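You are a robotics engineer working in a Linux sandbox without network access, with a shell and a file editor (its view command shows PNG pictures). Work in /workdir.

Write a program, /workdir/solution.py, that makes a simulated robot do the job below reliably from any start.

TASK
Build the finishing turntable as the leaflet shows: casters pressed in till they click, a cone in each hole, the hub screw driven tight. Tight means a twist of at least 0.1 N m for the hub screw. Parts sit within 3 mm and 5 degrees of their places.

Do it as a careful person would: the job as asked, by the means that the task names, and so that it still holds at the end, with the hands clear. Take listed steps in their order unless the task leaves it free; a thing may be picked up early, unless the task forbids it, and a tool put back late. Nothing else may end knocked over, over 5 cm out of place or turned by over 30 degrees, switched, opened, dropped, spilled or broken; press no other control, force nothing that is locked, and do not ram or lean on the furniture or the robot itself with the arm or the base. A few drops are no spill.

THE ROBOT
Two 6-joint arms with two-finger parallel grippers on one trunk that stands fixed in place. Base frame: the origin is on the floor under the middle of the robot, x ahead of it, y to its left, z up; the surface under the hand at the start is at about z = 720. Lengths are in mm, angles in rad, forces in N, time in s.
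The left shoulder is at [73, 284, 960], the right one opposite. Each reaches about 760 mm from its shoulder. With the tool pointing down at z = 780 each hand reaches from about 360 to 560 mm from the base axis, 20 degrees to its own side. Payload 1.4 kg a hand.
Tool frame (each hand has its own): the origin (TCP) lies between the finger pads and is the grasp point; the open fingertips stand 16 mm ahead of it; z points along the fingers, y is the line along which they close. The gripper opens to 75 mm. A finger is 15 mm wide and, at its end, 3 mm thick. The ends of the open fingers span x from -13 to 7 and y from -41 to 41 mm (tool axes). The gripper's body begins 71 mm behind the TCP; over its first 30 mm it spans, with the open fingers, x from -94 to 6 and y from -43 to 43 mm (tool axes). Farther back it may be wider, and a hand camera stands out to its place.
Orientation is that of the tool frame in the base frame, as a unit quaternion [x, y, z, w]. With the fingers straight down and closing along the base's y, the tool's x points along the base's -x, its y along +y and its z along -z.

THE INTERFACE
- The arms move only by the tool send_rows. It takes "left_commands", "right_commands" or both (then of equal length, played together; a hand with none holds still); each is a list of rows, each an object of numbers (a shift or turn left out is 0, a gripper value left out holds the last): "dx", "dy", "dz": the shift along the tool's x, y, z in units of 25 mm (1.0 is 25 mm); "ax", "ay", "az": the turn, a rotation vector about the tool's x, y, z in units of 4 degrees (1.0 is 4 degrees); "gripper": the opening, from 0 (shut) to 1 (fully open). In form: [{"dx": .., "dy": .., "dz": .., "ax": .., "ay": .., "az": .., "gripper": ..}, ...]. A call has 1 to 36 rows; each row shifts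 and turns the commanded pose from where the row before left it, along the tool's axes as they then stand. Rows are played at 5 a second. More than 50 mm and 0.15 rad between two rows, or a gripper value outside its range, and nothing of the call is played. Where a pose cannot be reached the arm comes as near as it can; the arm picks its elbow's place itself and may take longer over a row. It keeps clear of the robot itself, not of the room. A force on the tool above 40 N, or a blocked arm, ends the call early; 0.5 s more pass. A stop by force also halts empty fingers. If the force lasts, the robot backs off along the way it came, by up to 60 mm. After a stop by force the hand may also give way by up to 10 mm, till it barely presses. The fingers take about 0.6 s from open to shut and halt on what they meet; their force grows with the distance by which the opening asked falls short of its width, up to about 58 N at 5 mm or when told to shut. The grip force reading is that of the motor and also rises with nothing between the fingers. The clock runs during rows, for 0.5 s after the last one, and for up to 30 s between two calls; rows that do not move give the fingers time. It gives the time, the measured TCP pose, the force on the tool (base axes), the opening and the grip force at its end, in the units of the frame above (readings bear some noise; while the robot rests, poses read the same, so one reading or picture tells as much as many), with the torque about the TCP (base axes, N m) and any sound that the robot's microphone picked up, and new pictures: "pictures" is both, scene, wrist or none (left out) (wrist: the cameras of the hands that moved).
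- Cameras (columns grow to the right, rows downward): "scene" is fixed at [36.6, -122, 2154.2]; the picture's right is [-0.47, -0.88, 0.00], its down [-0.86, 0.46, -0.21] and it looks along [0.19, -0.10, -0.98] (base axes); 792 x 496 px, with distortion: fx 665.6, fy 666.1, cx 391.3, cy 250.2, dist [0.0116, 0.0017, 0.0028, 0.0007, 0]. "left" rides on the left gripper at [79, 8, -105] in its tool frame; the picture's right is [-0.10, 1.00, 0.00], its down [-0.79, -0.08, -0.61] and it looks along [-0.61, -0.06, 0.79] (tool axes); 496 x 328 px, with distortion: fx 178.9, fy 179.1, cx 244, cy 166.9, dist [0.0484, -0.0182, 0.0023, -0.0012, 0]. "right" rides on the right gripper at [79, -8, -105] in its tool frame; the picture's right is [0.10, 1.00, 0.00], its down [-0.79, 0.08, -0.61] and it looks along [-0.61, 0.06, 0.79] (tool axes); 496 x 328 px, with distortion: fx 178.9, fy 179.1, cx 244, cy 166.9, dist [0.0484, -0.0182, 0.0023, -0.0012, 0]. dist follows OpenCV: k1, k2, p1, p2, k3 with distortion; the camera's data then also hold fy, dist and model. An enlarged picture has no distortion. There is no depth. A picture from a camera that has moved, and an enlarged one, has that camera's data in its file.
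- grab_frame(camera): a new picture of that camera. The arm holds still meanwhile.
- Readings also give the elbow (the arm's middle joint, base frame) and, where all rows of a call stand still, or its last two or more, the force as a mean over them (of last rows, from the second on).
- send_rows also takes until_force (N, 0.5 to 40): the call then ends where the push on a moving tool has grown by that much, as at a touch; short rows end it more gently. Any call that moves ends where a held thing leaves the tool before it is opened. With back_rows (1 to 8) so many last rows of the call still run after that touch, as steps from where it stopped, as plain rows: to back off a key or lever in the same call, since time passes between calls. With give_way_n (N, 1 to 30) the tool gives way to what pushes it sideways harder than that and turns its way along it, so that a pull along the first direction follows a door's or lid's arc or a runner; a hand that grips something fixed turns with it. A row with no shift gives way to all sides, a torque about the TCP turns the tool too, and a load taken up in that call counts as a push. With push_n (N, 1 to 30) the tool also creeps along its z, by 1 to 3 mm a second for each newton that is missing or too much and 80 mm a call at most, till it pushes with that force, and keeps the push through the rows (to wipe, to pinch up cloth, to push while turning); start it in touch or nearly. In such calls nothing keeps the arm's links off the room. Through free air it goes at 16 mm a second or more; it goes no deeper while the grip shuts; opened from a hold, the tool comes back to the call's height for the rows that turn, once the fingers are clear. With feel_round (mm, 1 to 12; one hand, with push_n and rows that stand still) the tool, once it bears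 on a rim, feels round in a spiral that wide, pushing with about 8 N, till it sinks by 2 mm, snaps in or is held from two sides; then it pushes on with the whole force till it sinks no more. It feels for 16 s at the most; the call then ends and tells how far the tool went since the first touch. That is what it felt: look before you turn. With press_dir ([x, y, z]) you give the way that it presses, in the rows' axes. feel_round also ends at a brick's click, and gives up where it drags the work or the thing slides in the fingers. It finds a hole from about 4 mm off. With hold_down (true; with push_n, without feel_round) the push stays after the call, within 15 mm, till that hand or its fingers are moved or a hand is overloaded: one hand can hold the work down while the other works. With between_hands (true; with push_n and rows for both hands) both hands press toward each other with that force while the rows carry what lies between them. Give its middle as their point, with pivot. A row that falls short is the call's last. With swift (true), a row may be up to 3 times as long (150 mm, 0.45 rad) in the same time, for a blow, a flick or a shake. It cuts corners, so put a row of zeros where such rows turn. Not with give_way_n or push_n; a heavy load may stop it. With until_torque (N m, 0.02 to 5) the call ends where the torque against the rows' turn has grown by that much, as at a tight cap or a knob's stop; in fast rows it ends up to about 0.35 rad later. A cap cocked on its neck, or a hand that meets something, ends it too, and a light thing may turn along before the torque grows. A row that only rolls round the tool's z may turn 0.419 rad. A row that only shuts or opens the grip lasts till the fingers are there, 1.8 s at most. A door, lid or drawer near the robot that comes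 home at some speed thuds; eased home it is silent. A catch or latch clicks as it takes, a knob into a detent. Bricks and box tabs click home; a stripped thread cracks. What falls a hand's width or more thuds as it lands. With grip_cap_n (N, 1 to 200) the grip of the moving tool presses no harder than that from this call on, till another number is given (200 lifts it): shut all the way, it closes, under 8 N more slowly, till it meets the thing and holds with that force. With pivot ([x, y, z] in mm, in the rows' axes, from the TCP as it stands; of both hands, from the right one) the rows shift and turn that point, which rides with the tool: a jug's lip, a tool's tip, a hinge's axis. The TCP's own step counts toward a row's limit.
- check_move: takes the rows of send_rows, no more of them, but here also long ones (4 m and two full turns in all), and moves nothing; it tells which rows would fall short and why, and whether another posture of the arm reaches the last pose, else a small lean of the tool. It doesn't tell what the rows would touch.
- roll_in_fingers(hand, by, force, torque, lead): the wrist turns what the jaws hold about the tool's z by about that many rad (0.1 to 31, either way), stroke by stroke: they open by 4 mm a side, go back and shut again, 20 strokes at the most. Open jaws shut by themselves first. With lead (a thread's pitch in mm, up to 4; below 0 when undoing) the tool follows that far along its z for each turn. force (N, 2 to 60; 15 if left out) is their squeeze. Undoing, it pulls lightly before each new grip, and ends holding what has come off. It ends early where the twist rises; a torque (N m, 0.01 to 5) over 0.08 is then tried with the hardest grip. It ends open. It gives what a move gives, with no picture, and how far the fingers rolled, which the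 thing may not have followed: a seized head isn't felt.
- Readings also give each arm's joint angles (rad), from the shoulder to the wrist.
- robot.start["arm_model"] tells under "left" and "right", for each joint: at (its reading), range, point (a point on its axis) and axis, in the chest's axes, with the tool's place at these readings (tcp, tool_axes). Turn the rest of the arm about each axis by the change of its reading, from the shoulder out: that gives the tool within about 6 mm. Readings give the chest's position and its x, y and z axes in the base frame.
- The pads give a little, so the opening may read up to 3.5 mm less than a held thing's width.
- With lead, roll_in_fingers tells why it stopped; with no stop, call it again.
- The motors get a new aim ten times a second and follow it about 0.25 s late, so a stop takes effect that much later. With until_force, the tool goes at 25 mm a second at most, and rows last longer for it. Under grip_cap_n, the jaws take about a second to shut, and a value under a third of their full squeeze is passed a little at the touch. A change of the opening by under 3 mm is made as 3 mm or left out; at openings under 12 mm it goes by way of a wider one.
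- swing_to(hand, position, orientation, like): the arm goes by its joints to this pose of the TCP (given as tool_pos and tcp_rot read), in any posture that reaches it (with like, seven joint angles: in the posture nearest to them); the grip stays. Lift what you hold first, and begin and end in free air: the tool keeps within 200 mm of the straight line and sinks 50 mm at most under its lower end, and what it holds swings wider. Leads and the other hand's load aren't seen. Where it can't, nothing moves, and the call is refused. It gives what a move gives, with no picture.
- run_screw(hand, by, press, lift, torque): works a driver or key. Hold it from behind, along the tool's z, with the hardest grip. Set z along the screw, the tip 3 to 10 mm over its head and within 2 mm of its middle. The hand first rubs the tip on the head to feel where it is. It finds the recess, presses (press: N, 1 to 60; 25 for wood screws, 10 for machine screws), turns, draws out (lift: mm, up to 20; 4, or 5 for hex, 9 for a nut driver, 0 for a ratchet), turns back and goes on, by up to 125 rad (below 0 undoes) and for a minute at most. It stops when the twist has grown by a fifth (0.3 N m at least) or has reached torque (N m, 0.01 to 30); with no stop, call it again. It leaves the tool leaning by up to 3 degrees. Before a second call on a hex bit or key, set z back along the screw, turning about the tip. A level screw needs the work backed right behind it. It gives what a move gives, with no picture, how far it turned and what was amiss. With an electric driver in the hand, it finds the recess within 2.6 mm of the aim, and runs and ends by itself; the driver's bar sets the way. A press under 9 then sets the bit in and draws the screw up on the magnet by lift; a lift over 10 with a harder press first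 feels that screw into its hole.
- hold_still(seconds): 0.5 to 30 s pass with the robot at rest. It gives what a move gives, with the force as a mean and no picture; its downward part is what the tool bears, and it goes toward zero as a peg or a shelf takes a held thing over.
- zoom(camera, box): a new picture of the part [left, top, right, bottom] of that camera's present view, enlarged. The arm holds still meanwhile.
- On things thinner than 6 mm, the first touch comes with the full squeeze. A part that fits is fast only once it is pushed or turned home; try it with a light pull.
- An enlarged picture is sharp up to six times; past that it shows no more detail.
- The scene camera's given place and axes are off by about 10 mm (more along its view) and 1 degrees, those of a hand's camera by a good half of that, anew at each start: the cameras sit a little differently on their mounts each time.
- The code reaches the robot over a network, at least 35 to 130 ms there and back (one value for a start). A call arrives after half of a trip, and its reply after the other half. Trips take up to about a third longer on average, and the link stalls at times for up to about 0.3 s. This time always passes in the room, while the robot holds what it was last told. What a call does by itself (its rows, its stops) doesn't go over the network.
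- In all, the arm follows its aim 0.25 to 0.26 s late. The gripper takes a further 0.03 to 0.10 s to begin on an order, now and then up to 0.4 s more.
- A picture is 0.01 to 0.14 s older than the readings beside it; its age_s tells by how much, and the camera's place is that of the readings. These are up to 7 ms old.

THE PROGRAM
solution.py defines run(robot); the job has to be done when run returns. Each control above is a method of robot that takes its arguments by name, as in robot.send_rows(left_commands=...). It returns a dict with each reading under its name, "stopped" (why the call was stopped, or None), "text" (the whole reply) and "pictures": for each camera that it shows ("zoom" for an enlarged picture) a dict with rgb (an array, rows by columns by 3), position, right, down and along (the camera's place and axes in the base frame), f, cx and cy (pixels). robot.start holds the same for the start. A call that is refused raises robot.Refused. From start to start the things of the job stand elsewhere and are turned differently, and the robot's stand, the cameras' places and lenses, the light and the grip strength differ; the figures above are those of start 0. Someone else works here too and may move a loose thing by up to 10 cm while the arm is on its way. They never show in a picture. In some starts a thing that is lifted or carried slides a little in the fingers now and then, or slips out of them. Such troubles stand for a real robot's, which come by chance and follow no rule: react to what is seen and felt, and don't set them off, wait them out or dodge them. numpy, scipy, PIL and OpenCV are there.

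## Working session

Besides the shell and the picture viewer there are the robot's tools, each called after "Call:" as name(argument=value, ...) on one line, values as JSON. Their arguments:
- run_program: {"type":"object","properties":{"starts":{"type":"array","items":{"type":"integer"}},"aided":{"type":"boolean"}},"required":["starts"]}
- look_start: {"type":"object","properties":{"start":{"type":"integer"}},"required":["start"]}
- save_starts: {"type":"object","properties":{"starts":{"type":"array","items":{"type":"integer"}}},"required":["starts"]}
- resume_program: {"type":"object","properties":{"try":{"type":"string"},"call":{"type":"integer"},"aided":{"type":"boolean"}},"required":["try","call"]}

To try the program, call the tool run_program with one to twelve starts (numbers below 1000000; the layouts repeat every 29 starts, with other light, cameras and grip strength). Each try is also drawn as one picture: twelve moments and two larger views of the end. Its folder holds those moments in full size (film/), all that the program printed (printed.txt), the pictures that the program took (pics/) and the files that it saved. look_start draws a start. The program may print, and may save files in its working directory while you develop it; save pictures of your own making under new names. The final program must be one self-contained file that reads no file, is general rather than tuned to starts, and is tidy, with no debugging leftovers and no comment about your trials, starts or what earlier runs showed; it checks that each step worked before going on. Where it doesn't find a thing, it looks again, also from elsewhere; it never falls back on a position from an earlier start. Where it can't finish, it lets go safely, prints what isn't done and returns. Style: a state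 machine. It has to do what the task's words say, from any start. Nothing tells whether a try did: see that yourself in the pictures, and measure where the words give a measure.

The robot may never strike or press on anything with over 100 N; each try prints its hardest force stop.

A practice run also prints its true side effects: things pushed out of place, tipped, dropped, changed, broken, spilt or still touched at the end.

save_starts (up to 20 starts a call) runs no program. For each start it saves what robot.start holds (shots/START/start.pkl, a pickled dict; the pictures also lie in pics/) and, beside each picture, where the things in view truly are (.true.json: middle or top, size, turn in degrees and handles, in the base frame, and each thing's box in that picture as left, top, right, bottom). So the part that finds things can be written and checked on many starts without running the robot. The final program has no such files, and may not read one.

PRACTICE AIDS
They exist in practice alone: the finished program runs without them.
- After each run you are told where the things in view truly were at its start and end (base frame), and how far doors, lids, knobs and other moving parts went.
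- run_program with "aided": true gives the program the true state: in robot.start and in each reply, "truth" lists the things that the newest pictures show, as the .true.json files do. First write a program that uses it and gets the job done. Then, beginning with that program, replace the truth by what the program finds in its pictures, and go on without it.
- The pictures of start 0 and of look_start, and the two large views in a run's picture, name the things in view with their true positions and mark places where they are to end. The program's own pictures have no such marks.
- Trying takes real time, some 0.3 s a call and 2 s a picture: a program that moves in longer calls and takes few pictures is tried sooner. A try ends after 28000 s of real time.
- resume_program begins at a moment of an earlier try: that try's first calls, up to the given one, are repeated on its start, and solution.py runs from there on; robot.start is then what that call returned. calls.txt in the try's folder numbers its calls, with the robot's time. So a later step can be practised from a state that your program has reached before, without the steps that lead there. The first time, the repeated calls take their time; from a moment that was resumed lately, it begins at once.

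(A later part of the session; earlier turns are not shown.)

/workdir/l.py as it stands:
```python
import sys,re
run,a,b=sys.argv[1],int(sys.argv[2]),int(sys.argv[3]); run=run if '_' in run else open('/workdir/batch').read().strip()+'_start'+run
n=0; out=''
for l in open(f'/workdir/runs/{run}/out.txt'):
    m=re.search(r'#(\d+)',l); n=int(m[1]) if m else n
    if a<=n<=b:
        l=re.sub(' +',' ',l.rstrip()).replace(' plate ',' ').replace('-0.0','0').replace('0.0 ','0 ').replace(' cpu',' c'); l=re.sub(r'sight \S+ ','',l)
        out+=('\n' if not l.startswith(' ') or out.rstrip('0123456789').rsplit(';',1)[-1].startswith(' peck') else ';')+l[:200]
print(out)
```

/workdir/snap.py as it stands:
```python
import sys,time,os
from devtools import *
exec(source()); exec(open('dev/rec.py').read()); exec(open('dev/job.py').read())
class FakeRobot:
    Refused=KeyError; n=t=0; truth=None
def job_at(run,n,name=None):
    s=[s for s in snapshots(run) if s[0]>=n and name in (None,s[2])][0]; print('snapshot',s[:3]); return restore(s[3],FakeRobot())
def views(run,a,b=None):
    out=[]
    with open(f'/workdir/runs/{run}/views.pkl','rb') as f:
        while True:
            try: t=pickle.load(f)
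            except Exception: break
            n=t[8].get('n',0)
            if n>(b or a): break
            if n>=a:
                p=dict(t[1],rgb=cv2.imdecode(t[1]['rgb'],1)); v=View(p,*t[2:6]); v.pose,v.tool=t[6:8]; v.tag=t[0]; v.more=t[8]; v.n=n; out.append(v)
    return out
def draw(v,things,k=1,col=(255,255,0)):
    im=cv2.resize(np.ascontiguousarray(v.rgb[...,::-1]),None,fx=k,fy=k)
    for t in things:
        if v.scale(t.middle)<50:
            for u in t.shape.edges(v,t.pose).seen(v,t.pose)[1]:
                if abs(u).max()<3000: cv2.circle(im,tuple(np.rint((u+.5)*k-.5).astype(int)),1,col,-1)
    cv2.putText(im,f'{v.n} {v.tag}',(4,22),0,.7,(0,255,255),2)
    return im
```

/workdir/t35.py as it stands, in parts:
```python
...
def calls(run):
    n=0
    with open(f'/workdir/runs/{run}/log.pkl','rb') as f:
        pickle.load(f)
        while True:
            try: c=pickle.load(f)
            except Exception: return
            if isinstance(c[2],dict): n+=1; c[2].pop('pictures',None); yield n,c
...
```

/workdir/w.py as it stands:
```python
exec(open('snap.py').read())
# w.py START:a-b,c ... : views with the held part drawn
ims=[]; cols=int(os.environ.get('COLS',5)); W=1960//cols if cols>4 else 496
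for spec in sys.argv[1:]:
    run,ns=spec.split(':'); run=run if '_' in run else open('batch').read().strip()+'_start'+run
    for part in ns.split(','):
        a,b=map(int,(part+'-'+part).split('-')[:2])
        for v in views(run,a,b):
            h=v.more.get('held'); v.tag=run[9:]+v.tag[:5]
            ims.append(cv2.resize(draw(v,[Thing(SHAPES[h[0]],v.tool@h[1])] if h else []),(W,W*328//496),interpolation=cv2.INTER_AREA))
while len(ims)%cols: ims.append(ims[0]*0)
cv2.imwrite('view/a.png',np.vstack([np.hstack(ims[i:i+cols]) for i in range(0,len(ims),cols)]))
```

```bash
cd /workdir; cat src/g_arm.py
```

```text
# ---------------------------------------------------------------- moving an arm

class Trouble(Exception):
    """A step didn't work out; the text says what was seen or felt."""


class NoWay(Trouble):
    """A move wasn't begun, as there is no way for it."""


def read_pose(reply, hand):
    T = placed(np.eye(4), reply[f"{hand}_tool_pos"])
    T[:3, :3] = Rotation.from_quat(reply[f"{hand}_tcp_rot"]).as_matrix()
    return T


def row_between(A, B):
    """The row that takes the commanded pose from A to B."""
    step = step_between(np.eye(4), inverse(A) @ B)
    return dict(zip(("ax", "ay", "az", "dx", "dy", "dz"), np.r_[np.degrees(step[:3]) / 4, step[3:] / 25].tolist()))


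def eased(span):
    """Fractions of a move that starts and ends gently; span is its length in full-speed rows."""
    count = int(np.ceil(max(1.5 * span, 2.2 * np.sqrt(span), 1)))
    return (1 - np.cos(np.pi * np.arange(1, count + 1) / count)) / 2


def straight(A, B, pace=40.0):
    """Poses, one to a row, on the straight way from A to B."""
    step = step_between(A, B)
    return np.array([nudged(A, part * step) for part in eased(max(length(step[3:]) / pace, length(step[:3]) / 0.12))])


class Arm:
    """One arm. Friction leaves each joint short of its order by a lag, and a force on the tool bends
    the soft joints; the orders make up for both."""

    LEAST_LAG = np.array([0.008, 0.0055, 0.008, 0.011, 0.013, 0.0125])
    LAG_BY_TORQUE = np.array([0, 0.0018, 0.0012, 0.0045, 0.010, 0])
    DROOP = np.array([0, 0.00055, 0.0002, 0, 0, 0])
    STIFFNESS = np.array([100.0, 100.0, 115.0, 13.0, 13.0, 13.0])
    FULL_OPENING = 75.0
    LIFT, STEERING = 1, [1, 3, 4]

    def __init__(self, robot, hand, calibration):
        self.robot, self.hand, self.side, self.calibration = robot, hand, SIDES[hand], calibration
        self.lens = robot.start["pictures"][hand]
        self.held, self.sounds = None, []
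        self.read(robot.start)
        self.order, self.anchored = self.q, False

    def read(self, reply):
        self.reply = reply
        self.q = np.delete(reply[f"{self.hand}_joint angles"], 2)
        self.opening = reply[f"{self.hand}_grip_width"]
        self.sounds += [reply["heard"]] if reply.get("heard") else []

    def jacobian(self, q, point):
        """How a point (tool axes) turns and shifts with each joint, one joint to a row."""
        points, axes, tool = joint_frames(self.side, q)
        return np.concatenate([axes, np.cross(axes, carry(tool, np.array([point], float)) - points)], -1)

    def torques(self, q, force, point):
        """Joint torques (N m) that exert a force (base axes) at a point (tool axes)."""
        return 1e-3 * self.jacobian(q, point)[..., 3:] @ force

    def bearing(self, q):
        """Joint torques that bear the held thing."""
        return self.torques(q, [0, 0, self.held.shape.weight], self.held.middle) if self.held else np.zeros(6)

    def strain(self, q):
        """How far the orders must lie from the joints to hold them still, and by how much friction makes them lag."""
        weight, bearing = gravity_torques(*joint_frames(self.side, q)), self.bearing(q)
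        return bearing / self.STIFFNESS - self.DROOP * weight, self.LEAST_LAG + self.LAG_BY_TORQUE * abs(weight - bearing)

    def sag(self, q):
        return -self.calibration.values[self.hand][6:12] * self.bearing(q)

    def play(self, q):
        return np.tanh((self.order - q - self.strain(q)[0]) / 0.004)

    def tool(self, q, play=0.0):
        return self.calibration.tool(self.hand, q + self.sag(q), play)

    @property
    def pose(self):
        return self.tool(self.q, self.play(self.q))

    def joints(self, T):
        q = self.calibration.joints(self.hand, T)
        return q - self.sag(q)

    def swing(self, q):
        T = forward(self.side, q)
        self.read(self.robot.swing_to(hand=self.hand, position=place(T).tolist(), like=np.insert(q, 2, 0).tolist(),
                                      orientation=Rotation.from_matrix(T[:3, :3]).as_quat().tolist()))
        self.order, self.anchored = q, True

    def reorder(self, order):
        """Give a nearby order outright. Rows only shift the last command, which strays from the orders
        after a stop and when the arm is nearly straight."""
        try:
            self.swing(np.clip(order, JOINT_LOW, JOINT_HIGH))
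        except self.robot.Refused:
            self.anchored = True
            self.send([order] * 2)

    def anchor(self):
        if not self.anchored:
            self.reorder(self.order)

    def rows(self, orders):
        rows, last = [], self.order
        for order in orders:
            step = step_between(forward(self.side, last), forward(self.side, order))
            count = int(max(length(step[3:]) / 47, length(step[:3]) / 0.143)) + 1
            poses = forward(self.side, np.linspace(last, order, count + 1))
            rows += [row_between(A, B) for A, B in zip(poses, poses[1:])]
            last = order
        return rows

    def send(self, orders, opening=None):
        """Play joint orders, one to a row."""
        orders = np.clip(orders, JOINT_LOW, JOINT_HIGH)
        rows = self.rows(orders)
        if opening is not None:
            rows[0]["gripper"] = float(np.clip(opening / self.FULL_OPENING, 0, 1))
        for first in range(0, len(rows), 36):
            self.read(self.robot.send_rows(**{f"{self.hand}_commands": rows[first:first + 36]}))
            reasons = [value for key, value in self.reply.items() if value and (key == "stopped" or "out of reach" in key)]
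            if reasons:
                self.order, self.anchored = self.q + self.strain(self.q)[0], False
                raise Trouble(f"the {self.hand} arm was stopped: {reasons[0]}")
        self.order = orders[-1]

    def orders_along(self, path):
        """Orders that take the joints truly along a path of joint angles."""
        slack, first = self.calibration.slack(self.hand), self.strain(self.q)[0]
        held, order, orders = self.q - slack * self.play(self.q), self.order - first, []
        for q, strain, lag in zip(path, *self.strain(np.array(path))):
            moving, sense = abs(q - held) > 0.0006, np.sign(q - held)
            if not orders:
                orders.append(np.where(moving, held + 0.8 * (lag + slack) * sense, order) + first)
            order, held = np.where(moving, q + (lag + slack) * sense, order), np.where(moving, q, held)
            orders.append(order + strain)
        return orders

    def follow(self, path, opening=None, still=2):
        self.anchor()
        orders = self.orders_along(path)
        self.send(orders + orders[-1:] * still, opening)

    def move(self, T, pace=40.0, opening=None, still=2):
        poses = straight(self.pose, T, pace)
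        path = self.joints(poses).clip(JOINT_LOW, JOINT_HIGH)
        if length(place(self.tool(path)) - place(poses)).max() > 5:
            raise NoWay(f"the {self.hand} arm doesn't reach far enough")
        self.follow(path, opening, still)

    def rest(self, rows=1, opening=None):
        self.anchor()
        self.send([self.order] * rows, opening)

    def relax(self):
        """Take the strain out of the joints where they stand."""
        self.reorder(self.q + self.strain(self.q)[0])

    def creep(self, step, rows=1, share=1.0):
        """Move some joints by a small step, allowing for a share of their lag, or for as much as they are
        already taut. The other joints are eased, so that friction holds them."""
        self.anchor()
        strain, lag = self.strain(self.q)
        gap, sense = self.order - self.q - strain, np.sign(step)
        taut = sense * (gap * sense).clip(share * lag, 2.2 * lag) + self.calibration.slack(self.hand) * (sense - self.play(self.q))
        start = self.q + strain + np.where(sense == 0, gap.clip(-0.5 * lag, 0.5 * lag), taut)
        self.send(start + np.outer(np.r_[np.linspace(0, 1, rows + 1)[rows < 2:], 1, 1], step))

    def steer(self, target, point, tolerances, rounds=5):
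        """Bring a point of the tool to a target by the shoulder's lift and two joints of the wrist,
        till the share of each is within its tolerance (mm)."""
        for _ in range(rounds):
            J, step = self.jacobian(self.q, point)[self.STEERING, 3:], np.zeros(6)
            needed = np.linalg.solve(J @ J.T + 100 * np.eye(3), J @ (target - place(self.pose @ shift(*point))))
            step[self.STEERING] = np.where(abs(needed) * length(J) > tolerances, needed.clip(-0.04, 0.04), 0)
            if not step.any():
                break
            self.creep(step, share=0.7)

    def sinking(self, point):
        """The way that a point of the tool goes for each mm that the shoulder alone sinks it, and the shoulder's turn for that."""
        way = self.jacobian(self.q, point)[self.LIFT, 3:]
        return way / -way[2], 1 / -way[2]

    def sink(self, point, depth, beyond=0.0, rows=4):
        """Lower a point of the tool by the shoulder alone, which keeps truly to its arc, and turn it that much (rad) beyond."""
        self.creep(np.eye(6)[self.LIFT] * (self.sinking(point)[1] * depth + beyond), rows)

    def press(self, force, point, seconds=1.0):
        """Push with a force (base axes) at a point of the tool that already bears on something."""
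        strain = self.torques(self.q, np.array(force, float), point) / self.STIFFNESS
        self.send(self.order + np.outer(np.r_[eased(5 * seconds / 1.5), 1], strain))

    def look(self, target, radius):
        """An enlarged picture of the surroundings of a point."""
        camera = self.pose @ inverse(self.calibration.tool_in_camera(self.hand))
        local = carry(inverse(camera), np.array([target], float))[0]
        size = np.array(self.lens["rgb"].shape[1::-1])
        half = np.clip(self.lens["f"] * radius / local[2], size[1] / 12, size[1] / 2) * size / size[1]
        middle = np.clip(local[:2] / local[2] * self.lens["f"] + [self.lens["cx"], self.lens["cy"]], half, size - half)
        return self.picture(np.r_[middle - half, middle + half])

    def picture(self, box):
        picture = self.robot.zoom(camera=self.hand, box=[float(edge) for edge in box])["pictures"]["zoom"]
        shown = picture_pose(picture) @ inverse(self.calibration.nominal[self.hand])
        q = self.q if length(place(shown) - place(forward(self.side, self.q))) < 1.5 else joints_for(self.side, shown)
        view = View(picture, self.hand, q + self.sag(q), self.play(q), self.opening)
        self.calibration.locate(view)
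        return view
```

```bash
cd /workdir; python l.py 14 849 1140 | cut -c1-260 | grep -v '^ platter\|^ steer' | head -90; python l.py 26 913 1145 | cut -c1-260 | grep -v '^ platter\|^ steer' | head -80
```

```text
; platter 0.75 (0.1 0.4 1.0 -1.2) #849
#849 1432s c242 INSERT screw 1; held 0.61 (2.4 0 13.0) lean 39.8 0 h 18.2 w 9.4; platter 0.77 (0 1.1 0.1 0.0) #852; steer 2 (0.6 1.1 0) -> (0 0 2.5) tilt 0.8 J3 1.08; peck depth -1.2 #855
 held 0.62 (2.4 0.1 13.0) lean 39.7 0.1 h 18.2 w 9.4
 touch corr (-0.1 -0.2 -2.1) miss (-5.4 3.0)
 peck depth 8.0 #865
 lowered -0.7 #865
#868 1454s c243 CHECK screw 1
 seat False 0.7 mm 0.7 deg 0.12 (435 32 793)
the screw doesn't sit in its place
#874 1466s c244 EXAMINE screw 1
 found 0s screw(408 -13 771)t81 a1.25
 found 0s screw(404 -16 772)t81 a0.94
#878 1472s c245 SEARCH screw 1
#879 1480s c246 SEARCH screw 1
 found 2s screw(187 50 724)t81 a0.43
#885 1485s c248 CHOOSE screw 1
#885 1485s c248 EXAMINE screw 1
 found 0s screw(404 -14 771)t81 a1.06
#890 1504s c249 PLAN screw 1
 plan 0s None
 plan 3s left cost 40 TABLE(321 13 723) t81 slant 9/9 open 42.400000000000006
#890 1504s c257 TAKE screw 1
 reloc (1.8 -0.9 -0.2)
 reloc (1.0 -1.1 -0.8)
 grip 9.7
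#903 1539s c258 CARRY screw 1
 held 0.20 (0.1 0 12.8) lean -92.0 -0.5 h 24.7 w 9.7
#905 1545s c259 SET_DOWN screw 1
#910 1554s c259 CHOOSE screw 1
#910 1554s c259 EXAMINE screw 1
 found 0s screw(315 5 723)t81 a0.88
#915 1562s c260 PLAN screw 1
 plan 1s left cost 40.9 TABLE(325 -27 723) t81 slant 1/1 open 24.8
#915 1562s c262 TAKE screw 1
 reloc (-0.6 -2.4 -0.6)
 reloc (-0.4 -0.1 -0.8)
 grip 9.4
#924 1579s c263 CARRY screw 1
 held 0.51 (-0.2 -0.7 12.6) lean -81.5 0.1 h 17.1 w 9.4
 plan 1s left cost 42.4 TABLE(325 -27 723) t81 slant 0/1 open 9.4
#926 1583s c264 SET_DOWN screw 1
#931 1592s c264 CHOOSE screw 1
#931 1592s c264 EXAMINE screw 1
 found 0s screw(319 -31 724)t81 a1.24
#936 1610s c265 PLAN screw 1
 plan 0s right cost 10.6 seat(435 32 783) t0 slant 41/40 open 24.8
#936 1610s c265 TAKE screw 1
 reloc (1.1 3.2 0.5)
 reloc (1.0 0.2 -0.7)
 grip 9.4
#948 1629s c266 CARRY screw 1
 held 0.68 (2.5 0.1 12.9) lean 38.1 0 h 15.0 w 9.4
 plan 0s right cost 28.5 seat(435 32 783) t0 slant 42/38 open 9.4
#953 1640s c266 INSERT screw 1
 held 0.45 (2.9 -0.6 13.3) lean 38.4 -0.3 h 14.9 w 9.4
 peck depth 2.7 #961
 held 0.47 (2.9 -0.6 13.3) lean 38.4 -0.4 h 14.8 w 9.4
 touch corr (0 0 0.5) miss (6.8 4.0)
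 peck depth 0.2 #969
 held 0.46 (3.0 -0.7 13.4) lean 38.4 -0.4 h 14.1 w 9.4
 touch corr (0.1 -0.2 1.7) miss (-0.8 0.0)
 peck depth -1.3 #979
 held 0.49 (2.8 -0.7 13.3) lean 38.3 -0.4 h 12.4 w 9.4
 touch corr (0 0.1 -1.6) miss (2.4 0.1)
 peck depth 2.8 #991
 lowered 8.0 #999
 held 0.51 (2.9 -0.6 13.3) lean 38.2 -0.5 h 13.9 w 9.4
 touch corr (0 -0.2 1.6) miss (-0.4 1.8)
 peck depth 4.0 #1009
 lowered 8.7 #1017
 held 0.53 (2.9 -0.7 13.3) lean 38.0 -0.5 h 12.3 w 9.4
 touch corr (0 0 0.2) miss (0.9 0.6)
 peck depth 2.4 #1029
 lowered 9.8 #1037
 held 0.54 (2.9 -0.7 13.3) lean 37.8 -0.5 h 12.0 w 9.4
 touch corr (0 0 0.1) miss (1.0 0.1)
 peck depth 2.6 #1044
 lowered 9.4 #1052
 held 0.51 (2.9 -0.7 13.3) lean 37.8 -0.5 h 11.9 w 9.4
 touch corr (0 0 -0.1) miss (1.0 0.4)
 peck depth 2.7 #1062
 lowered 7.4 #1070
INSERT: the screw didn't go into its seat
#1071 1777s c270 RECOVER screw 1
#1073 1779s c270 CARRY screw 1
 held 0.54 (2.7 -0.7 13.1) lean 37.7 -0.5 h 12.0 w 9.4
 plan 1s right cost 50.5 TABLE(353 233 723) t81 slant 39/43 open 9.4
#1076 1789s c271 SET_DOWN screw 1
#1081 1797s c271 CHOOSE screw 1
#1081 1797s c271 EXAMINE screw 1
; platter 0.65 (0.3 1.2 -1.7 -0.7) #913
#913 1506s c185 INSERT screw 1; held 0.48 (0 -0.2 11.0) lean 49.3 -0.3 h 19.3 w 9.4; platter 0.67 (0.1 0.4 -0.4 -0.6) #916; steer 4 (2.6 -3.1 -0.2) -> (-0.1 0 -1.4) tilt 1.5 J3 1.51; peck depth -5.8 #921
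 held 0.54 (0.1 0 11.2) lean 49.8 -0.2 h 19.3 w 9.4
 touch corr (1.0 0.8 -4.8) miss (8.0 -8.6)
 peck depth 0 #932
 held 0.50 (1.1 -0.3 12.3) lean 50.5 -0.1 h 24.2 w 9.4
 touch corr (0.2 0.2 -0.8) miss (-1.0 -0.6)
 peck depth 6.6 #944
 lowered 1.6 #945
#948 1547s c187 CHECK screw 1
 seat False 1.3 mm 1.7 deg 0.28 (502 90 793)
the screw doesn't sit in its place
#956 1561s c187 EXAMINE screw 1
 found 0s
 found 0s
#962 1574s c188 SEARCH screw 1
#963 1581s c189 SEARCH screw 1
#963 1581s c189 SEARCH screw 1
 found 1s screw(661 28 725)t81 a0.81
#970 1589s c191 CHOOSE screw 1
#970 1589s c191 EXAMINE screw 1
 found 0s
 found 0s
#975 1603s c193 CHOOSE screw 1
#975 1603s c193 EXAMINE screw 1
 found 0s
#980 1614s c193 PLAN screw 1
 plan 0s None
 plan 1s right cost 166.4 TABLE(389 237 723) t81 slant 44/44 open 42.400000000000006
#980 1614s c194 TAKE screw 1
 reloc (0 0 0.0)
 reloc (0 0 0.0)
TAKE: the fingers don't get round the screw
#992 1640s c195 RECOVER screw 1
#997 1646s c195 CHOOSE screw 1
#997 1646s c195 EXAMINE screw 1
 found 0s
#1004 1663s c196 PLAN screw 1
 plan 0s None
 plan 0s None
PLAN: no hand can move the screw at [661. 28. 725.]
#1004 1663s c197 RECOVER screw 1
#1009 1670s c197 CHOOSE screw 1
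#1009 1670s c197 EXAMINE screw 1
 found 0s
#1015 1677s c197 SEARCH screw 1
 found 0s
#1022 1680s c198 CHOOSE screw 1
#1022 1680s c198 SEARCH screw 1
#1024 1688s c198 SEARCH screw 1
 found 1s screw(665 152 724)t81 a0.55
#1030 1692s c200 CHOOSE screw 1
#1030 1692s c200 EXAMINE screw 1
 found 1s
#1035 1701s c201 SEARCH screw 1
 found 1s screw(663 107 725)t81 a0.55
#1042 1707s c202 CHOOSE screw 1
#1042 1707s c202 EXAMINE screw 1
 found 1s
#1048 1717s c203 SEARCH screw 1
 found 1s screw(664 123 724)t81 a0.53
#1055 1721s c204 CHOOSE screw 1
#1055 1721s c204 EXAMINE screw 1
 found 1s
#1061 1732s c205 SEARCH screw 1
 found 1s screw(665 106 725)t81 a0.53
#1068 1736s c207 CHOOSE screw 1
#1068 1736s c207 EXAMINE screw 1
 found 1s
#1074 1747s c208 SEARCH screw 1
 found 1s screw(664 128 725)t81 a0.40
#1081 1753s c210 CHOOSE screw 1
#1081 1753s c210 EXAMINE screw 1
 found 1s
#1087 1763s c211 CHOOSE screw 1
#1087 1763s c211 SEARCH screw 1
 found 0s
#1094 1769s c212 CHOOSE screw 1
#1094 1769s c212 SEARCH screw 1
 found 2s screw(766 370 724)t81 a0.60
```

```bash
cd /workdir; python l.py 26 1094 1145 | cut -c1-260 | tail -22; COLS=7 python w.py 14:850-873 26:914-960
```

```text
#1094 1769s c212 CHOOSE screw 1
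#1094 1769s c212 SEARCH screw 1; found 2s screw(766 370 724)t81 a0.60
#1101 1774s c215 CHOOSE screw 1
#1101 1774s c215 EXAMINE screw 1; found 0s
#1107 1786s c215 SEARCH screw 1; found 1s
#1113 1789s c217 CHOOSE screw 1
#1113 1789s c217 SEARCH screw 1; found 0s
#1119 1795s c218 CHOOSE screw 1
#1119 1795s c218 SEARCH screw 1; found 2s screw(295 348 748)t2 a1.57
#1125 1800s c220 CHOOSE screw 1
#1125 1800s c220 EXAMINE screw 1; found 0s screw(294 354 751)t14 a0.80; found 1s screw(295 348 744)t8 a0.61
#1129 1811s c222 PLAN screw 1; plan 0s left cost 1.0 seat(502 90 783) t0 slant 3/5 open 24.8
#1129 1811s c222 TAKE screw 1; reloc (-0.6 0.5 0.4); reloc (-0.8 -0.2 -0.5); steer 1 (-0.6 -0.6 -4.5) -> (0.3 -0.4 0.7) J3 2.33; grip 10.7
#1137 1827s c223 CARRY screw 1; held 0.39 (-0.8 0 10.9) lean 5.2 0 h 16.8 w 10.7; plan 0s left cost 1.0 seat(502 90 783) t0 slant 2/5 open 10.7
CARRY: the left arm was stopped: stopped in row 5 (left hand): the force on the tool passed its limit at 64 N (the readings are from after the stop); the commanded pose is now the measured one
#1139 1829s c223 RECOVER screw 1
RECOVER: the left arm was stopped: stopped in row 5 (left hand): the force on the tool passed its limit at 59 N (the readings are from after the stop); the commanded pose is now the measured one
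#1144 1834s c223 RECOVER screw 1
RECOVER: the left arm was stopped: stopped in row 5 (left hand): the force on the tool passed its limit at 58 N (the readings are from after the stop); the commanded pose is now the measured one
```

View /workdir/view/a.png

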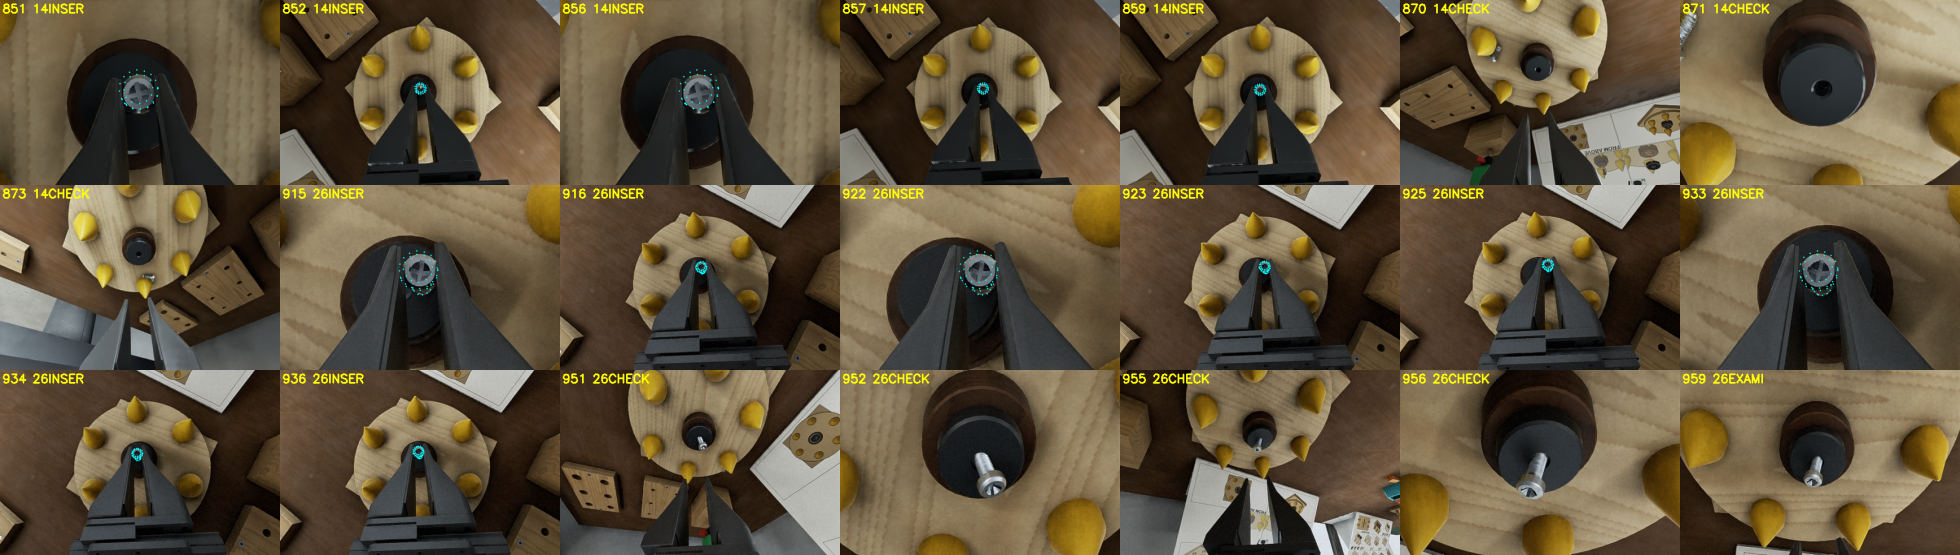

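```bash
cd /workdir; COLS=6 python w.py 26:1125-1138 20:745-750; python - <<'E'
from t35 import calls
for n,c in calls('033_start26'):
    if n in(1129,1138):
        for t in c[2].get('truth') or []: print(n,t)
E
```

```text
1129 {'name': 'turntable base', 'centre': [495.0, 93.0, 753.0], 'size': [172.0, 172.0, 67.0], 'yaw': 94.0, 'tilt': 0, 'foot_top_z': [720.0, 787.0]}
1129 {'name': 'bronze sleeve', 'centre': [495.0, 93.0, 764.0], 'size': [20.0, 20.0, 46.0], 'yaw': -41.0, 'tilt': 0, 'foot_top_z': [741.0, 787.0]}
1129 {'name': 'turntable platter', 'centre': [494.0, 93.0, 769.0], 'size': [184.0, 184.0, 28.0], 'yaw': 95.0, 'tilt': 0, 'foot_top_z': [755.0, 783.0]}
1129 {'name': 'hub washer', 'centre': [495.0, 93.0, 788.0], 'size': [34.0, 34.0, 9.0], 'yaw': -141.0, 'tilt': 0, 'foot_top_z': [784.0, 793.0]}
1129 {'name': 'painting cone', 'centre': [431.0, 123.0, 782.0], 'size': [28.0, 28.0, 46.0], 'yaw': -132.0, 'tilt': 0, 'foot_top_z': [759.0, 805.0]}
1129 {'name': 'painting cone', 'centre': [552.0, 134.0, 782.0], 'size': [28.0, 28.0, 46.0], 'yaw': -175.0, 'tilt': 0, 'foot_top_z': [759.0, 805.0]}
1129 {'name': 'painting cone', 'centre': [501.0, 24.0, 782.0], 'size': [28.0, 28.0, 46.0], 'yaw': -29.0, 'tilt': 0, 'foot_top_z': [759.0, 805.0]}
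1129 {'name': 'painting cone', 'centre': [437.0, 53.0, 782.0], 'size': [28.0, 28.0, 46.0], 'yaw': -103.0, 'tilt': 0, 'foot_top_z': [759.0, 805.0]}
1129 {'name': 'painting cone', 'centre': [558.0, 64.0, 782.0], 'size': [28.0, 28.0, 46.0], 'yaw': 76.0, 'tilt': 0, 'foot_top_z': [759.0, 805.0]}
1129 {'name': 'painting cone', 'centre': [488.0, 163.0, 782.0], 'size': [28.0, 28.0, 46.0], 'yaw': 112.0, 'tilt': 0, 'foot_top_z': [759.0, 805.0]}
1129 {'name': 'ball caster', 'centre': [500.0, 30.0, 743.0], 'size': [22.0, 22.0, 24.0], 'yaw': -117.0, 'tilt': 0, 'foot_top_z': [731.0, 755.0]}
1129 {'name': 'ball caster', 'centre': [438.0, 122.0, 743.0], 'size': [22.0, 22.0, 24.0], 'yaw': 12.0, 'tilt': 0, 'foot_top_z': [731.0, 755.0]}
1129 {'name': 'ball caster', 'centre': [442.0, 58.0, 743.0], 'size': [22.0, 22.0, 24.0], 'yaw': -64.0, 'tilt': 0, 'foot_top_z': [731.0, 755.0]}
1129 {'name': 'ball caster', 'centre': [553.0, 65.0, 743.0], 'size': [22.0, 22.0, 24.0], 'yaw': -120.0, 'tilt': 0, 'foot_top_z': [731.0, 755.0]}
1129 {'name': 'ball caster', 'centre': [549.0, 129.0, 743.0], 'size': [22.0, 22.0, 24.0], 'yaw': 134.0, 'tilt': 0, 'foot_top_z': [731.0, 755.0]}
1129 {'name': 'ball caster', 'centre': [491.0, 157.0, 743.0], 'size': [22.0, 22.0, 24.0], 'yaw': -63.0, 'tilt': 0, 'foot_top_z': [731.0, 755.0]}
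1138 {'name': 'turntable base', 'centre': [495.0, 93.0, 753.0], 'size': [172.0, 172.0, 67.0], 'yaw': 94.0, 'tilt': 0, 'foot_top_z': [720.0, 787.0]}
1138 {'name': 'bronze sleeve', 'centre': [495.0, 93.0, 764.0], 'size': [20.0, 20.0, 46.0], 'yaw': -41.0, 'tilt': 0, 'foot_top_z': [741.0, 787.0]}
1138 {'name': 'turntable platter', 'centre': [494.0, 93.0, 769.0], 'size': [184.0, 184.0, 28.0], 'yaw': 95.0, 'tilt': 0, 'foot_top_z': [755.0, 783.0]}
1138 {'name': 'hub washer', 'centre': [495.0, 93.0, 788.0], 'size': [34.0, 34.0, 9.0], 'yaw': -141.0, 'tilt': 0, 'foot_top_z': [784.0, 793.0]}
1138 {'name': 'painting cone', 'centre': [431.0, 123.0, 782.0], 'size': [28.0, 28.0, 46.0], 'yaw': -132.0, 'tilt': 0, 'foot_top_z': [759.0, 805.0]}
1138 {'name': 'painting cone', 'centre': [552.0, 134.0, 782.0], 'size': [28.0, 28.0, 46.0], 'yaw': -175.0, 'tilt': 0, 'foot_top_z': [759.0, 805.0]}
1138 {'name': 'painting cone', 'centre': [501.0, 24.0, 782.0], 'size': [28.0, 28.0, 46.0], 'yaw': -29.0, 'tilt': 0, 'foot_top_z': [759.0, 805.0]}
1138 {'name': 'painting cone', 'centre': [437.0, 53.0, 782.0], 'size': [28.0, 28.0, 46.0], 'yaw': -103.0, 'tilt': 0, 'foot_top_z': [759.0, 805.0]}
1138 {'name': 'painting cone', 'centre': [558.0, 64.0, 782.0], 'size': [28.0, 28.0, 46.0], 'yaw': 76.0, 'tilt': 0, 'foot_top_z': [759.0, 805.0]}
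1138 {'name': 'painting cone', 'centre': [488.0, 163.0, 782.0], 'size': [28.0, 28.0, 46.0], 'yaw': 112.0, 'tilt': 0, 'foot_top_z': [759.0, 805.0]}
1138 {'name': 'ball caster', 'centre': [500.0, 30.0, 743.0], 'size': [22.0, 22.0, 24.0], 'yaw': -117.0, 'tilt': 0, 'foot_top_z': [731.0, 755.0]}
1138 {'name': 'ball caster', 'centre': [438.0, 122.0, 743.0], 'size': [22.0, 22.0, 24.0], 'yaw': 12.0, 'tilt': 0, 'foot_top_z': [731.0, 755.0]}
1138 {'name': 'ball caster', 'centre': [442.0, 58.0, 743.0], 'size': [22.0, 22.0, 24.0], 'yaw': -64.0, 'tilt': 0, 'foot_top_z': [731.0, 755.0]}
1138 {'name': 'ball caster', 'centre': [553.0, 65.0, 743.0], 'size': [22.0, 22.0, 24.0], 'yaw': -120.0, 'tilt': 0, 'foot_top_z': [731.0, 755.0]}
1138 {'name': 'ball caster', 'centre': [549.0, 129.0, 743.0], 'size': [22.0, 22.0, 24.0], 'yaw': 134.0, 'tilt': 0, 'foot_top_z': [731.0, 755.0]}
1138 {'name': 'ball caster', 'centre': [491.0, 157.0, 743.0], 'size': [22.0, 22.0, 24.0], 'yaw': -63.0, 'tilt': 0, 'foot_top_z': [731.0, 755.0]}
```

View /workdir/view/a.png

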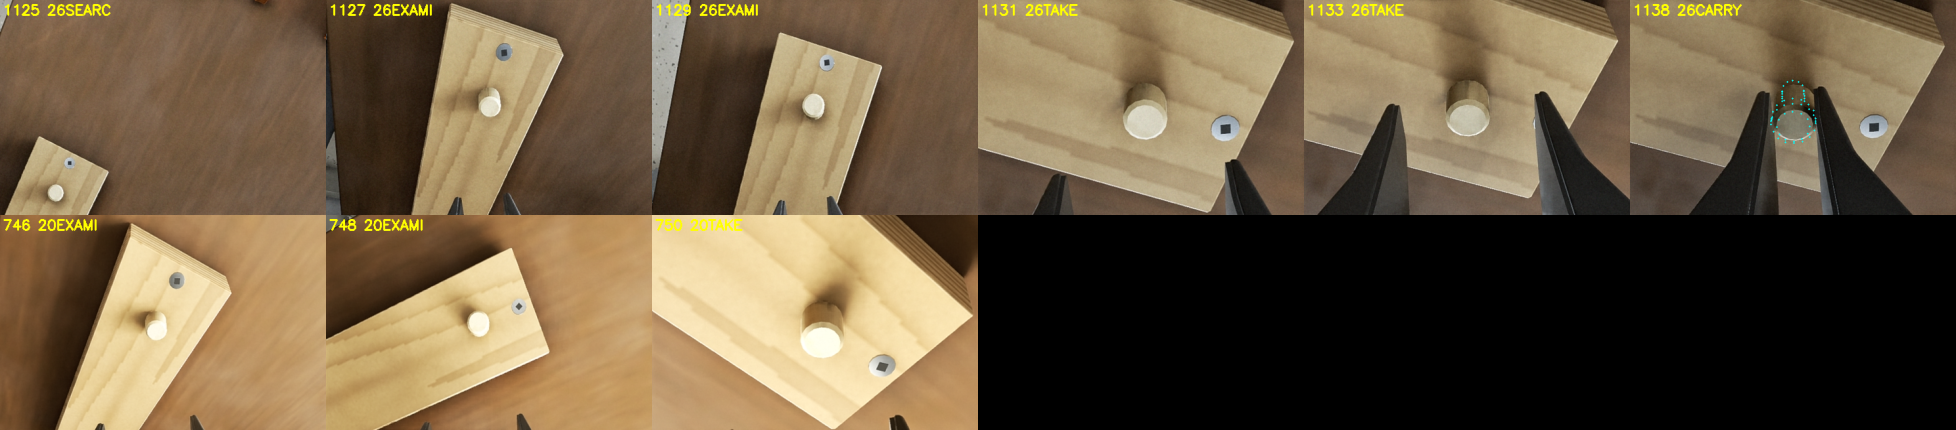

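```bash
cd /workdir; sed -n 1,302p src/d_shapes.py
```

```text
# ---------------------------------------------------------------- shapes of the kit and the hand

TABLE = 720.0


def box_distance(points, low, high):
    outside = np.maximum(np.asarray(low) - points, points - np.asarray(high))
    return length(np.maximum(outside, 0)) + np.minimum(outside.max(-1), 0)


def pillar_distance(points, x, y, radius, low, high):
    flat = np.stack([np.hypot(points[..., 0] - x, points[..., 1] - y), points[..., 2]], -1)
    return box_distance(flat, (-1e3, low), (radius, high))


class Plate:
    """A flat wooden part with holes; its origin is the middle of its underside.
    Pillars and screw heads on it are given as x, y, radius and height of the top."""

    def __init__(self, name, half, thickness, holes, hole_radius, pillars=()):
        self.name, self.half, self.thickness, self.pillars = name, half, thickness, pillars
        self.holes, self.hole_radius = np.array(holes, float).reshape(-1, 2), hole_radius
        self.turns = 6 if len(half) == 1 else 2
        if len(half) == 1:
            self.rim = ring(half[0], thickness, 40)
            self.outline = Edges.circle(half[0], thickness, 90, contrast=-1)
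        else:
            self.rim = np.array([[a * half[0], b * half[1], thickness] for a, b in ((1, 1), (-1, 1), (-1, -1), (1, -1))])
            self.outline = Edges.join([Edges.line(a, b, unit((a + b) * [1, 1, 0]), 20, -1)
                                       for a, b in zip(self.rim, np.roll(self.rim, -1, 0))])
        self.all_edges = Edges.join([self.outline] + [Edges.circle(hole_radius, thickness, 16, hole, 1)
                                                      for hole in self.holes])
        self.extent, self.middle = length(self.rim).max() + 10, np.array([[0, 0, thickness / 2]])
        self.spheres = np.c_[ring(half[0] - thickness / 2, thickness / 2, 36), np.full(36, thickness / 2)]

    def hole(self, index):
        return np.r_[self.holes[index], self.thickness]

    def turned_like(self, T, other):
        """Of the poses that look the same as T, the one nearest to the other."""
        poses = T @ turn(2, 2 * np.pi * np.arange(self.turns) / self.turns)
        return poses[(poses[:, :3, 0] @ other[:3, 0]).argmax()]

    def edges(self, view, T):
        return self.all_edges

    def hulls(self, T):
        pillars = [np.r_[ring(radius, self.thickness, 12, (x, y)), ring(radius, top, 12, (x, y))]
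                   for x, y, radius, top in self.pillars]
        return [carry(T, points) for points in [np.r_[self.rim, self.rim * [1, 1, 0]]] + pillars]

    def emboss(self, ground, T):
        FINE.fill(ground, carry(T, self.rim * [*1 - 2.5 / np.resize(self.half, 2), 1]), T[2, 3] + self.thickness)
        for hole in self.holes:
            FINE.fill(ground, carry(T, ring(self.hole_radius + 1.2, 0, 16, hole)), T[2, 3])
        for x, y, radius, top in self.pillars:
            FINE.fill(ground, carry(T, ring(radius - 1.2, 0, 16, (x, y))), T[2, 3] + top)

    def distance(self, points):
        if len(self.half) == 1:
            nearest = pillar_distance(points, 0, 0, self.half[0], 0, self.thickness)
        else:
            nearest = box_distance(points, self.rim[2] * [1, 1, 0], self.rim[0])
        for x, y, radius, top in self.pillars:
            nearest = np.minimum(nearest, pillar_distance(points, x, y, radius, 0, top))
        return nearest


class Block(Plate):
    """A plate so thick that its sides show."""

    def edges(self, view, T):
        return Edges.box(self.rim[2] * [1, 1, 0], self.rim[0], carry(inverse(T), view.eye[None])[0], outline_only=True)


class Hole:
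    """The dark mouth of a hole; its origin is in the middle."""

    middle = np.zeros((1, 3))

    def __init__(self, radius):
        self.rim = Edges.circle(radius, 0, 40, contrast=1)

    def edges(self, view, T):
        return self.rim


class Solid:
    """A turned part; its origin is the middle of its lower end.

    The profile is a closed outline of radius and height, anticlockwise. Rests are the tilts at
    which it lies still on a flat top, and odd rests the unlikely ones among them. Metal shows its
    colour only where it mirrors the room above."""

    def __init__(self, name, profile, colour, rests, odd_rests=(), metal=False, bore=0.0):
        self.name, self.colour, self.rests, self.odd_rests, self.metal = name, colour, rests, odd_rests, metal
        self.profile = np.array(profile, float)
        self.radius, self.height = self.profile.max(0)
        self.extent = length(self.profile).max()
        self.middle = np.array([[0, 0, self.height / 2]])
        self.stretches = [(a, b) for a, b in zip(self.profile, np.roll(self.profile, -1, 0)) if a[0] + b[0] > 0]
        corners = np.r_[self.profile, [[0, 0], [0, self.height]]]
        self.outer = cv2.convexHull(corners.astype(np.float32))[:, 0].astype(float)
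        self.faces = unit((np.roll(self.outer, -1, 0) - self.outer)[:, ::-1] * [1, -1])
        self.hull = np.concatenate([ring(r, z, 16) for r, z in self.outer if r > 0] + [[[0, 0, self.height]]])
        self.section = cv2.fillPoly(np.zeros((int(self.height * 8) + 17, int(self.radius * 8) + 9), np.uint8),
                                    [np.round(self.profile * 8 + [0, 8]).astype(np.int32)], 1)
        self.section = cv2.erode(self.section, np.ones((3, 3), np.uint8))
        self.spheres = np.c_[self.hull[::2], np.zeros(len(self.hull[::2]))]
        self._spread_probes(bore)

    def _spread_probes(self, bore):
        """Points all over the surface, with normal, area and colour; a bore counts as a dark lid."""
        spacing = np.sqrt(self.radius * (self.radius + self.height)) / 5
        ends = [z for r, z in self.profile if r == bore]
        skins = [(a, b, self.colour) for a, b in self.stretches if max(a[0], b[0]) > bore]
        if bore:
            skins += [(np.array([0, min(ends)]), np.array([bore, min(ends)]), DARK),
                      (np.array([bore, max(ends)]), np.array([0, max(ends)]), DARK)]
        probes = []
        for a, b, colour in skins:
            out, up = unit(b - a)[::-1] * [1, -1]
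            count = int(np.ceil(length(b - a) / spacing))
            for r, z in a + (b - a) * ((np.arange(count) + 0.5) / count)[:, None]:
                around = max(int(2 * np.pi * r / spacing), 4)
                area = 2 * np.pi * r * length(b - a) / count / around
                probes.append(np.c_[ring(r, z, around), ring(out, up, around), np.tile([area, colour], (around, 1))])
        probes = np.concatenate(probes)
        self.points, self.normals, self.areas = probes[:, :3], probes[:, 3:6], probes[:, 6]
        self.colours = probes[:, 7].astype(int)
        self.skin = np.concatenate([self.points[self.colours != DARK]] + [ring(r, z, 16) for r, z in self.profile])
        self.bulk = (self.areas @ self.points / self.areas.sum())[None]
        directions = leaning(np.zeros(3), *grid(np.arange(0, 360, 15), np.arange(0, 181, 5)).T)[:, None, :3, 2]
        self.unhidden = ~self.hides(self.points + 0.3 * self.normals, directions).reshape(24, 37, -1)

    def hides(self, points, directions):
        """Whether the part itself lies in the way from points on it along directions."""
        hidden = False
        for step in np.geomspace(0.6, 2 * self.extent, 22):
            way = points + step * directions
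            row = np.clip(np.round(way[..., 2] * 8 + 8).astype(int), 0, self.section.shape[0] - 1)
            column = np.minimum(np.round(np.hypot(way[..., 0], way[..., 1]) * 8).astype(int), self.section.shape[1] - 1)
            hidden = hidden | (self.section[row, column] > 0)
        return hidden

    def areas_seen(self, eyes):
        """The probes' areas, or zero where the part hides them from the eyes (in its own axes)."""
        toward = unit(eyes - self.middle)
        heading, tilt = np.degrees([np.arctan2(toward[:, 1], toward[:, 0]), np.arccos(np.clip(toward[:, 2], -1, 1))])
        return self.areas * self.unhidden[np.rint(heading / 15).astype(int) % 24, np.rint(tilt / 5).astype(int)]

    def edges(self, view, T):
        eye = carry(inverse(T), view.eye[None])[0]
        parts = [Edges.circle(r, z, int(np.clip(3 * r, 12, 40))) for r, z in self.profile if r > 2]
        for a, b in self.stretches:
            out, up = unit(b - a)[::-1] * [1, -1]
            cosine = (a[0] - (eye[2] - a[1]) * up / max(out, 0.01)) / max(length(eye[:2]), 1e-6)
            if out > 0.2 and length(b - a) > 1.5 and abs(cosine) < 1:
                for side in (-1, 1):
                    around = turn(2, np.arctan2(eye[1], eye[0]) + side * np.arccos(cosine))
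                    start, end, normal = carry(around, np.array([(a[0], 0, a[1]), (b[0], 0, b[1]), (out, 0, up)]))
                    parts.append(Edges.line(start, end, normal, int(length(b - a) / 1.6) + 1))
        edges = Edges.join(parts)
        return edges[~self.hides(edges.points, unit(eye - edges.points))]

    def hulls(self, T):
        return [carry(T, self.hull)]

    def distance(self, points):
        flat = np.stack([length(points[..., :2]), points[..., 2]], -1)
        sides = self.faces[:, 0] > -0.5
        return (flat @ self.faces[sides].T - (self.faces * self.outer).sum(1)[sides]).max(-1)


class Rod(Solid):
    """A turned part that is told by its lengthwise edges alone."""

    def edges(self, view, T):
        edges = super().edges(view, T)
        return edges[abs(edges.tangents[:, 2]) > 0.9]


class Driver:
    """The electric driver; its origin is the tip of its bit, and its grip pads face along y."""

    name = "driver"
    BODY = np.array([[-20.0, -19.7, 114.0], [20.0, 19.7, 244.0]])
    BAR = np.array([[-28.0, -4.0, 98.0], [20.0, 4.0, 106.0]])
    SHAFT_RADIUS, COLLAR, REST = 3.4, (14.0, 87.0), TABLE + 6
    APPROACH, DRAW = 75.0, 78.0
    extent, middle = 245.0, np.array([[0, 0, 120.0]])
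    spheres = np.r_[grid([0], [0], np.arange(3.4, 87, 8), [SHAFT_RADIUS]), grid([0], [0], [110, 140, 170, 200, 225], [29])]

    def edges(self, view, T):
        eye = carry(inverse(T), view.eye[None])[0]
        body = Edges.box(*self.BODY, eye, outline_only=True)
        body.points[:, :2] *= 1 - 0.05 * abs(np.sin(2 * np.arctan2(eye[1], eye[0])))
        bar = Edges.box(self.BAR[0], self.BAR[1] * [-0.8, 1, 1], eye, outline_only=True)
        return Edges.join([body[body.points[:, 2] < 235], bar[bar.points[:, 0] < -16.1]])

    def emboss(self, ground, T):
        FINE.fill(ground, carry(T, ring(self.COLLAR[0], 0, 12)), T[2, 3] + self.BODY[1, 2])

    def hulls(self, T):
        collar = np.r_[ring(self.COLLAR[0], self.COLLAR[1], 12), ring(self.COLLAR[0], self.BODY[0, 2], 12)]
        shaft = np.r_[ring(self.SHAFT_RADIUS, 0, 8), ring(self.SHAFT_RADIUS, self.COLLAR[1], 8)]
        return [carry(T, points) for points in (grid(*self.BODY.T), grid(*self.BAR.T), collar, shaft)]

    def distance(self, points):
        return np.minimum.reduce([box_distance(points, *self.BODY), box_distance(points, *self.BAR),
                                  pillar_distance(points, 0, 0, self.COLLAR[0], 0, self.BODY[0, 2])])


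class Fingers:
    """The gripper in its tool frame. Each section of a finger is z, least x, greatest x, thickness."""

    TIP = 16.0
    SECTIONS = np.array([[16, -7.5, 5.5, 3], [-11, -26, 6.5, 7], [-35, -47, 7.5, 17], [-52, -94, 8, 23], [-71, -94, 9, 27]])
    BODY = np.array([[x, y, z] for x in (-97, 8) for y in (-66, 66) for z in (-71, -100)], float)
    INNER_EDGE = ((3.5, 16.0), (-5.8, 16.0), (-19.0, -1.5), (-29.0, -13.0))
    OUTER_EDGE = ((2.3, 14.0), (6.3, -10.0), (13.4, -28.0))

    def edges(self, view, T):
        parts = []
        for side in (-1, 1):
            face = side * view.opening / 2
            ridge = [(6.5, face + side * thickness, z) for thickness, z in self.OUTER_EDGE]
            parts += [Edges.line(a, b, (0, side, 0), 10) for a, b in zip(ridge, ridge[1:])]
            parts.append(Edges.line((5, face + 0.4 * side, self.TIP), (5, face + 1.8 * side, self.TIP), (1, 0, 1), 4))
            if view.opening / 2 > side * carry(inverse(T), view.eye[None])[0, 1] + 6:
                inner = [(x, face, z) for x, z in self.INNER_EDGE]
                parts += [Edges.line(a, b, (0, -side, 0), 7) for a, b in zip(inner, inner[1:])]
        return Edges.join(parts)

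    def spheres(self, opening):
        """The whole hand as rows of x, y, z and radius."""
        balls = []
        for z in (14.5, 10.5, 6.5, 2, -3, -8, -14, -21, -30, -42, -58):
            low, high, thickness = (np.interp(-z, -self.SECTIONS[:, 0], self.SECTIONS[:, k]) for k in (1, 2, 3))
            across = np.linspace(low + thickness / 2, high - thickness / 2, 4)
            balls.append(grid(across, np.array([-0.5, 0.5]) * (opening + thickness), [z], [thickness / 2]))
        heels = grid([-92], np.outer([-1, 1], opening / 2 + np.array([2, 21])).ravel(), [-54], [2])
        return np.concatenate(balls + [heels, grid([-82, -57, -32, -7], [-50, -25, 0, 25, 50], [-86], [16]),
                                       grid([-44], [0], [-120, -155, -190], [40]),
                                       grid([10, 35, 60], [0], [-125], [15]), [[86, 0, -114, 18]]])

    def hulls(self, T, opening, margin=1.0):
        pieces = [self.BODY]
        for side in (-1, 1):
            corners = [[[x, side * (opening / 2 + y), z + margin] for x in (low - margin, high + margin)
                        for y in (-margin, thickness + margin)] for z, low, high, thickness in self.SECTIONS]
            pieces += [np.array(a + b) for a, b in zip(corners, corners[1:])]
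        return [carry(T, piece) for piece in pieces]


class Balls:
    """Spheres given as rows of x, y, z and radius."""

    def __init__(self, spheres):
        self.spheres, self.middle = spheres, spheres[:, :3].mean(0)[None]
        self.extent = (length(spheres[:, :3] - self.middle) + spheres[:, 3]).max()

    def distance(self, points):
        return np.minimum.reduce([length(points - ball[:3]) - ball[3] for ball in self.spheres])


FINGERS, DRIVER = Fingers(), Driver()
BASE = Plate("base", (86, 86), 21, ring(64, 0, 6)[:, :2], 8.0, [(0, 0, 6, 67)])
PLATTER = Plate("platter", (92,), 12, ring(70, 0, 6)[:, :2], 4.0, [(0, 0, 22, 28)])
PLATTER_RIM = Plate("platter's rim", PLATTER.half, PLATTER.thickness, (), 0)
CASTER_TRAY = Plate("caster tray", (48, 78), 18, grid([-27, 27], [-54, 0, 54]), 8.7, [(0, y, 4.5, 19) for y in (-71, 71)])
CONE_TRAY = Plate("cone tray", (53, 88), 18, grid([-30, 30], [-60, 0, 60]), 4.7, [(0, y, 4.5, 19) for y in (-81, 81)])
HUB_TRAY = Plate("hub tray", (28, 85), 18, [(0, -60)], 3.5, [(0, 56, 5.5, 30), (0, -78, 4.5, 19), (0, 78, 4.5, 19)])
BLOCK = Block("driver block", (35, 52.5), 70, [(0, 0)], 4.5)

CONE = Solid("cone", [(0, 0), (2.9, 0), (3.9, 1), (3.9, 8), (14, 8), (14, 17.8), (1, 45.6), (0, 46)], YELLOW, (0, 38, 115))
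CASTER = Solid("caster", [(0, 0), (6.7, 0), (7.9, 1.2), (7.9, 10), (11, 10), (11, 19), (10, 20), (6.2, 20), (4.5, 22.4),
                          (2, 23.7), (0, 24)], STEEL, (0, 72), (90, 155, 180), metal=True)
SLEEVE = Solid("sleeve", [(7.2, 0), (9, 0), (10, 1), (10, 45), (9, 46), (7.2, 46), (6.2, 45), (6.2, 1)],
               YELLOW, (0, 90), metal=True, bore=6.2)
WASHER = Solid("washer", [(3.3, 3.6), (10.2, 3.6), (10.2, 0.8), (11, 0), (17, 0), (17, 8), (16, 9), (4.1, 9), (3.3, 8.2)],
               BLACK, (0, 90, 180), metal=True, bore=3.3)
SCREW = Solid("screw", [(0, 0), (2.9, 0), (2.9, 16), (5.4, 16), (5.4, 18.5), (4, 20), (0, 20)], STEEL, (81, 180), metal=True)
HEAD = Solid("screw head", [(0, 13), (2.9, 13), *SCREW.profile[2:]], STEEL, ())
BIT = Solid("bit", [(0, 0), (0.8, 0), (2.8, 8.5), (2.8, 24.5), (3.4, 25), (3.4, 86), (8.5, 86), (14.3, 94), (14.3, 113), (0, 113)], STEEL, ())
SHAFT = Rod("shaft", BIT.profile, STEEL, ())


def handled(shape, width, grips, stages, weight):
    """Tell how a part is handled: its width (mm) between the fingers, the heights on its axis at which they
    take it, the tilts at which it may be set down on the table, and its weight (N)."""
    shape.width, shape.grips, shape.stages, shape.weight = width, grips, stages, weight


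handled(CONE, 28, [15], (0, 41, 115), 0.1)
handled(CASTER, 22, [17], (0, 72, 100), 0.3)
handled(SLEEVE, 20, [36], (0, 90), 0.7)
handled(WASHER, 34, [6, 3], (0, 12, 90, 95, 180), 0.1)
handled(SCREW, 10.8, [17.5], (81,), 0.05)
handled(PLATTER, 44, [19.5], (0,), 2.0)
handled(DRIVER, 43, range(150, 200, 8), (), 4.3)
KIT = {CASTER: 6, SLEEVE: 1, CONE: 6, WASHER: 1, SCREW: 1}
```

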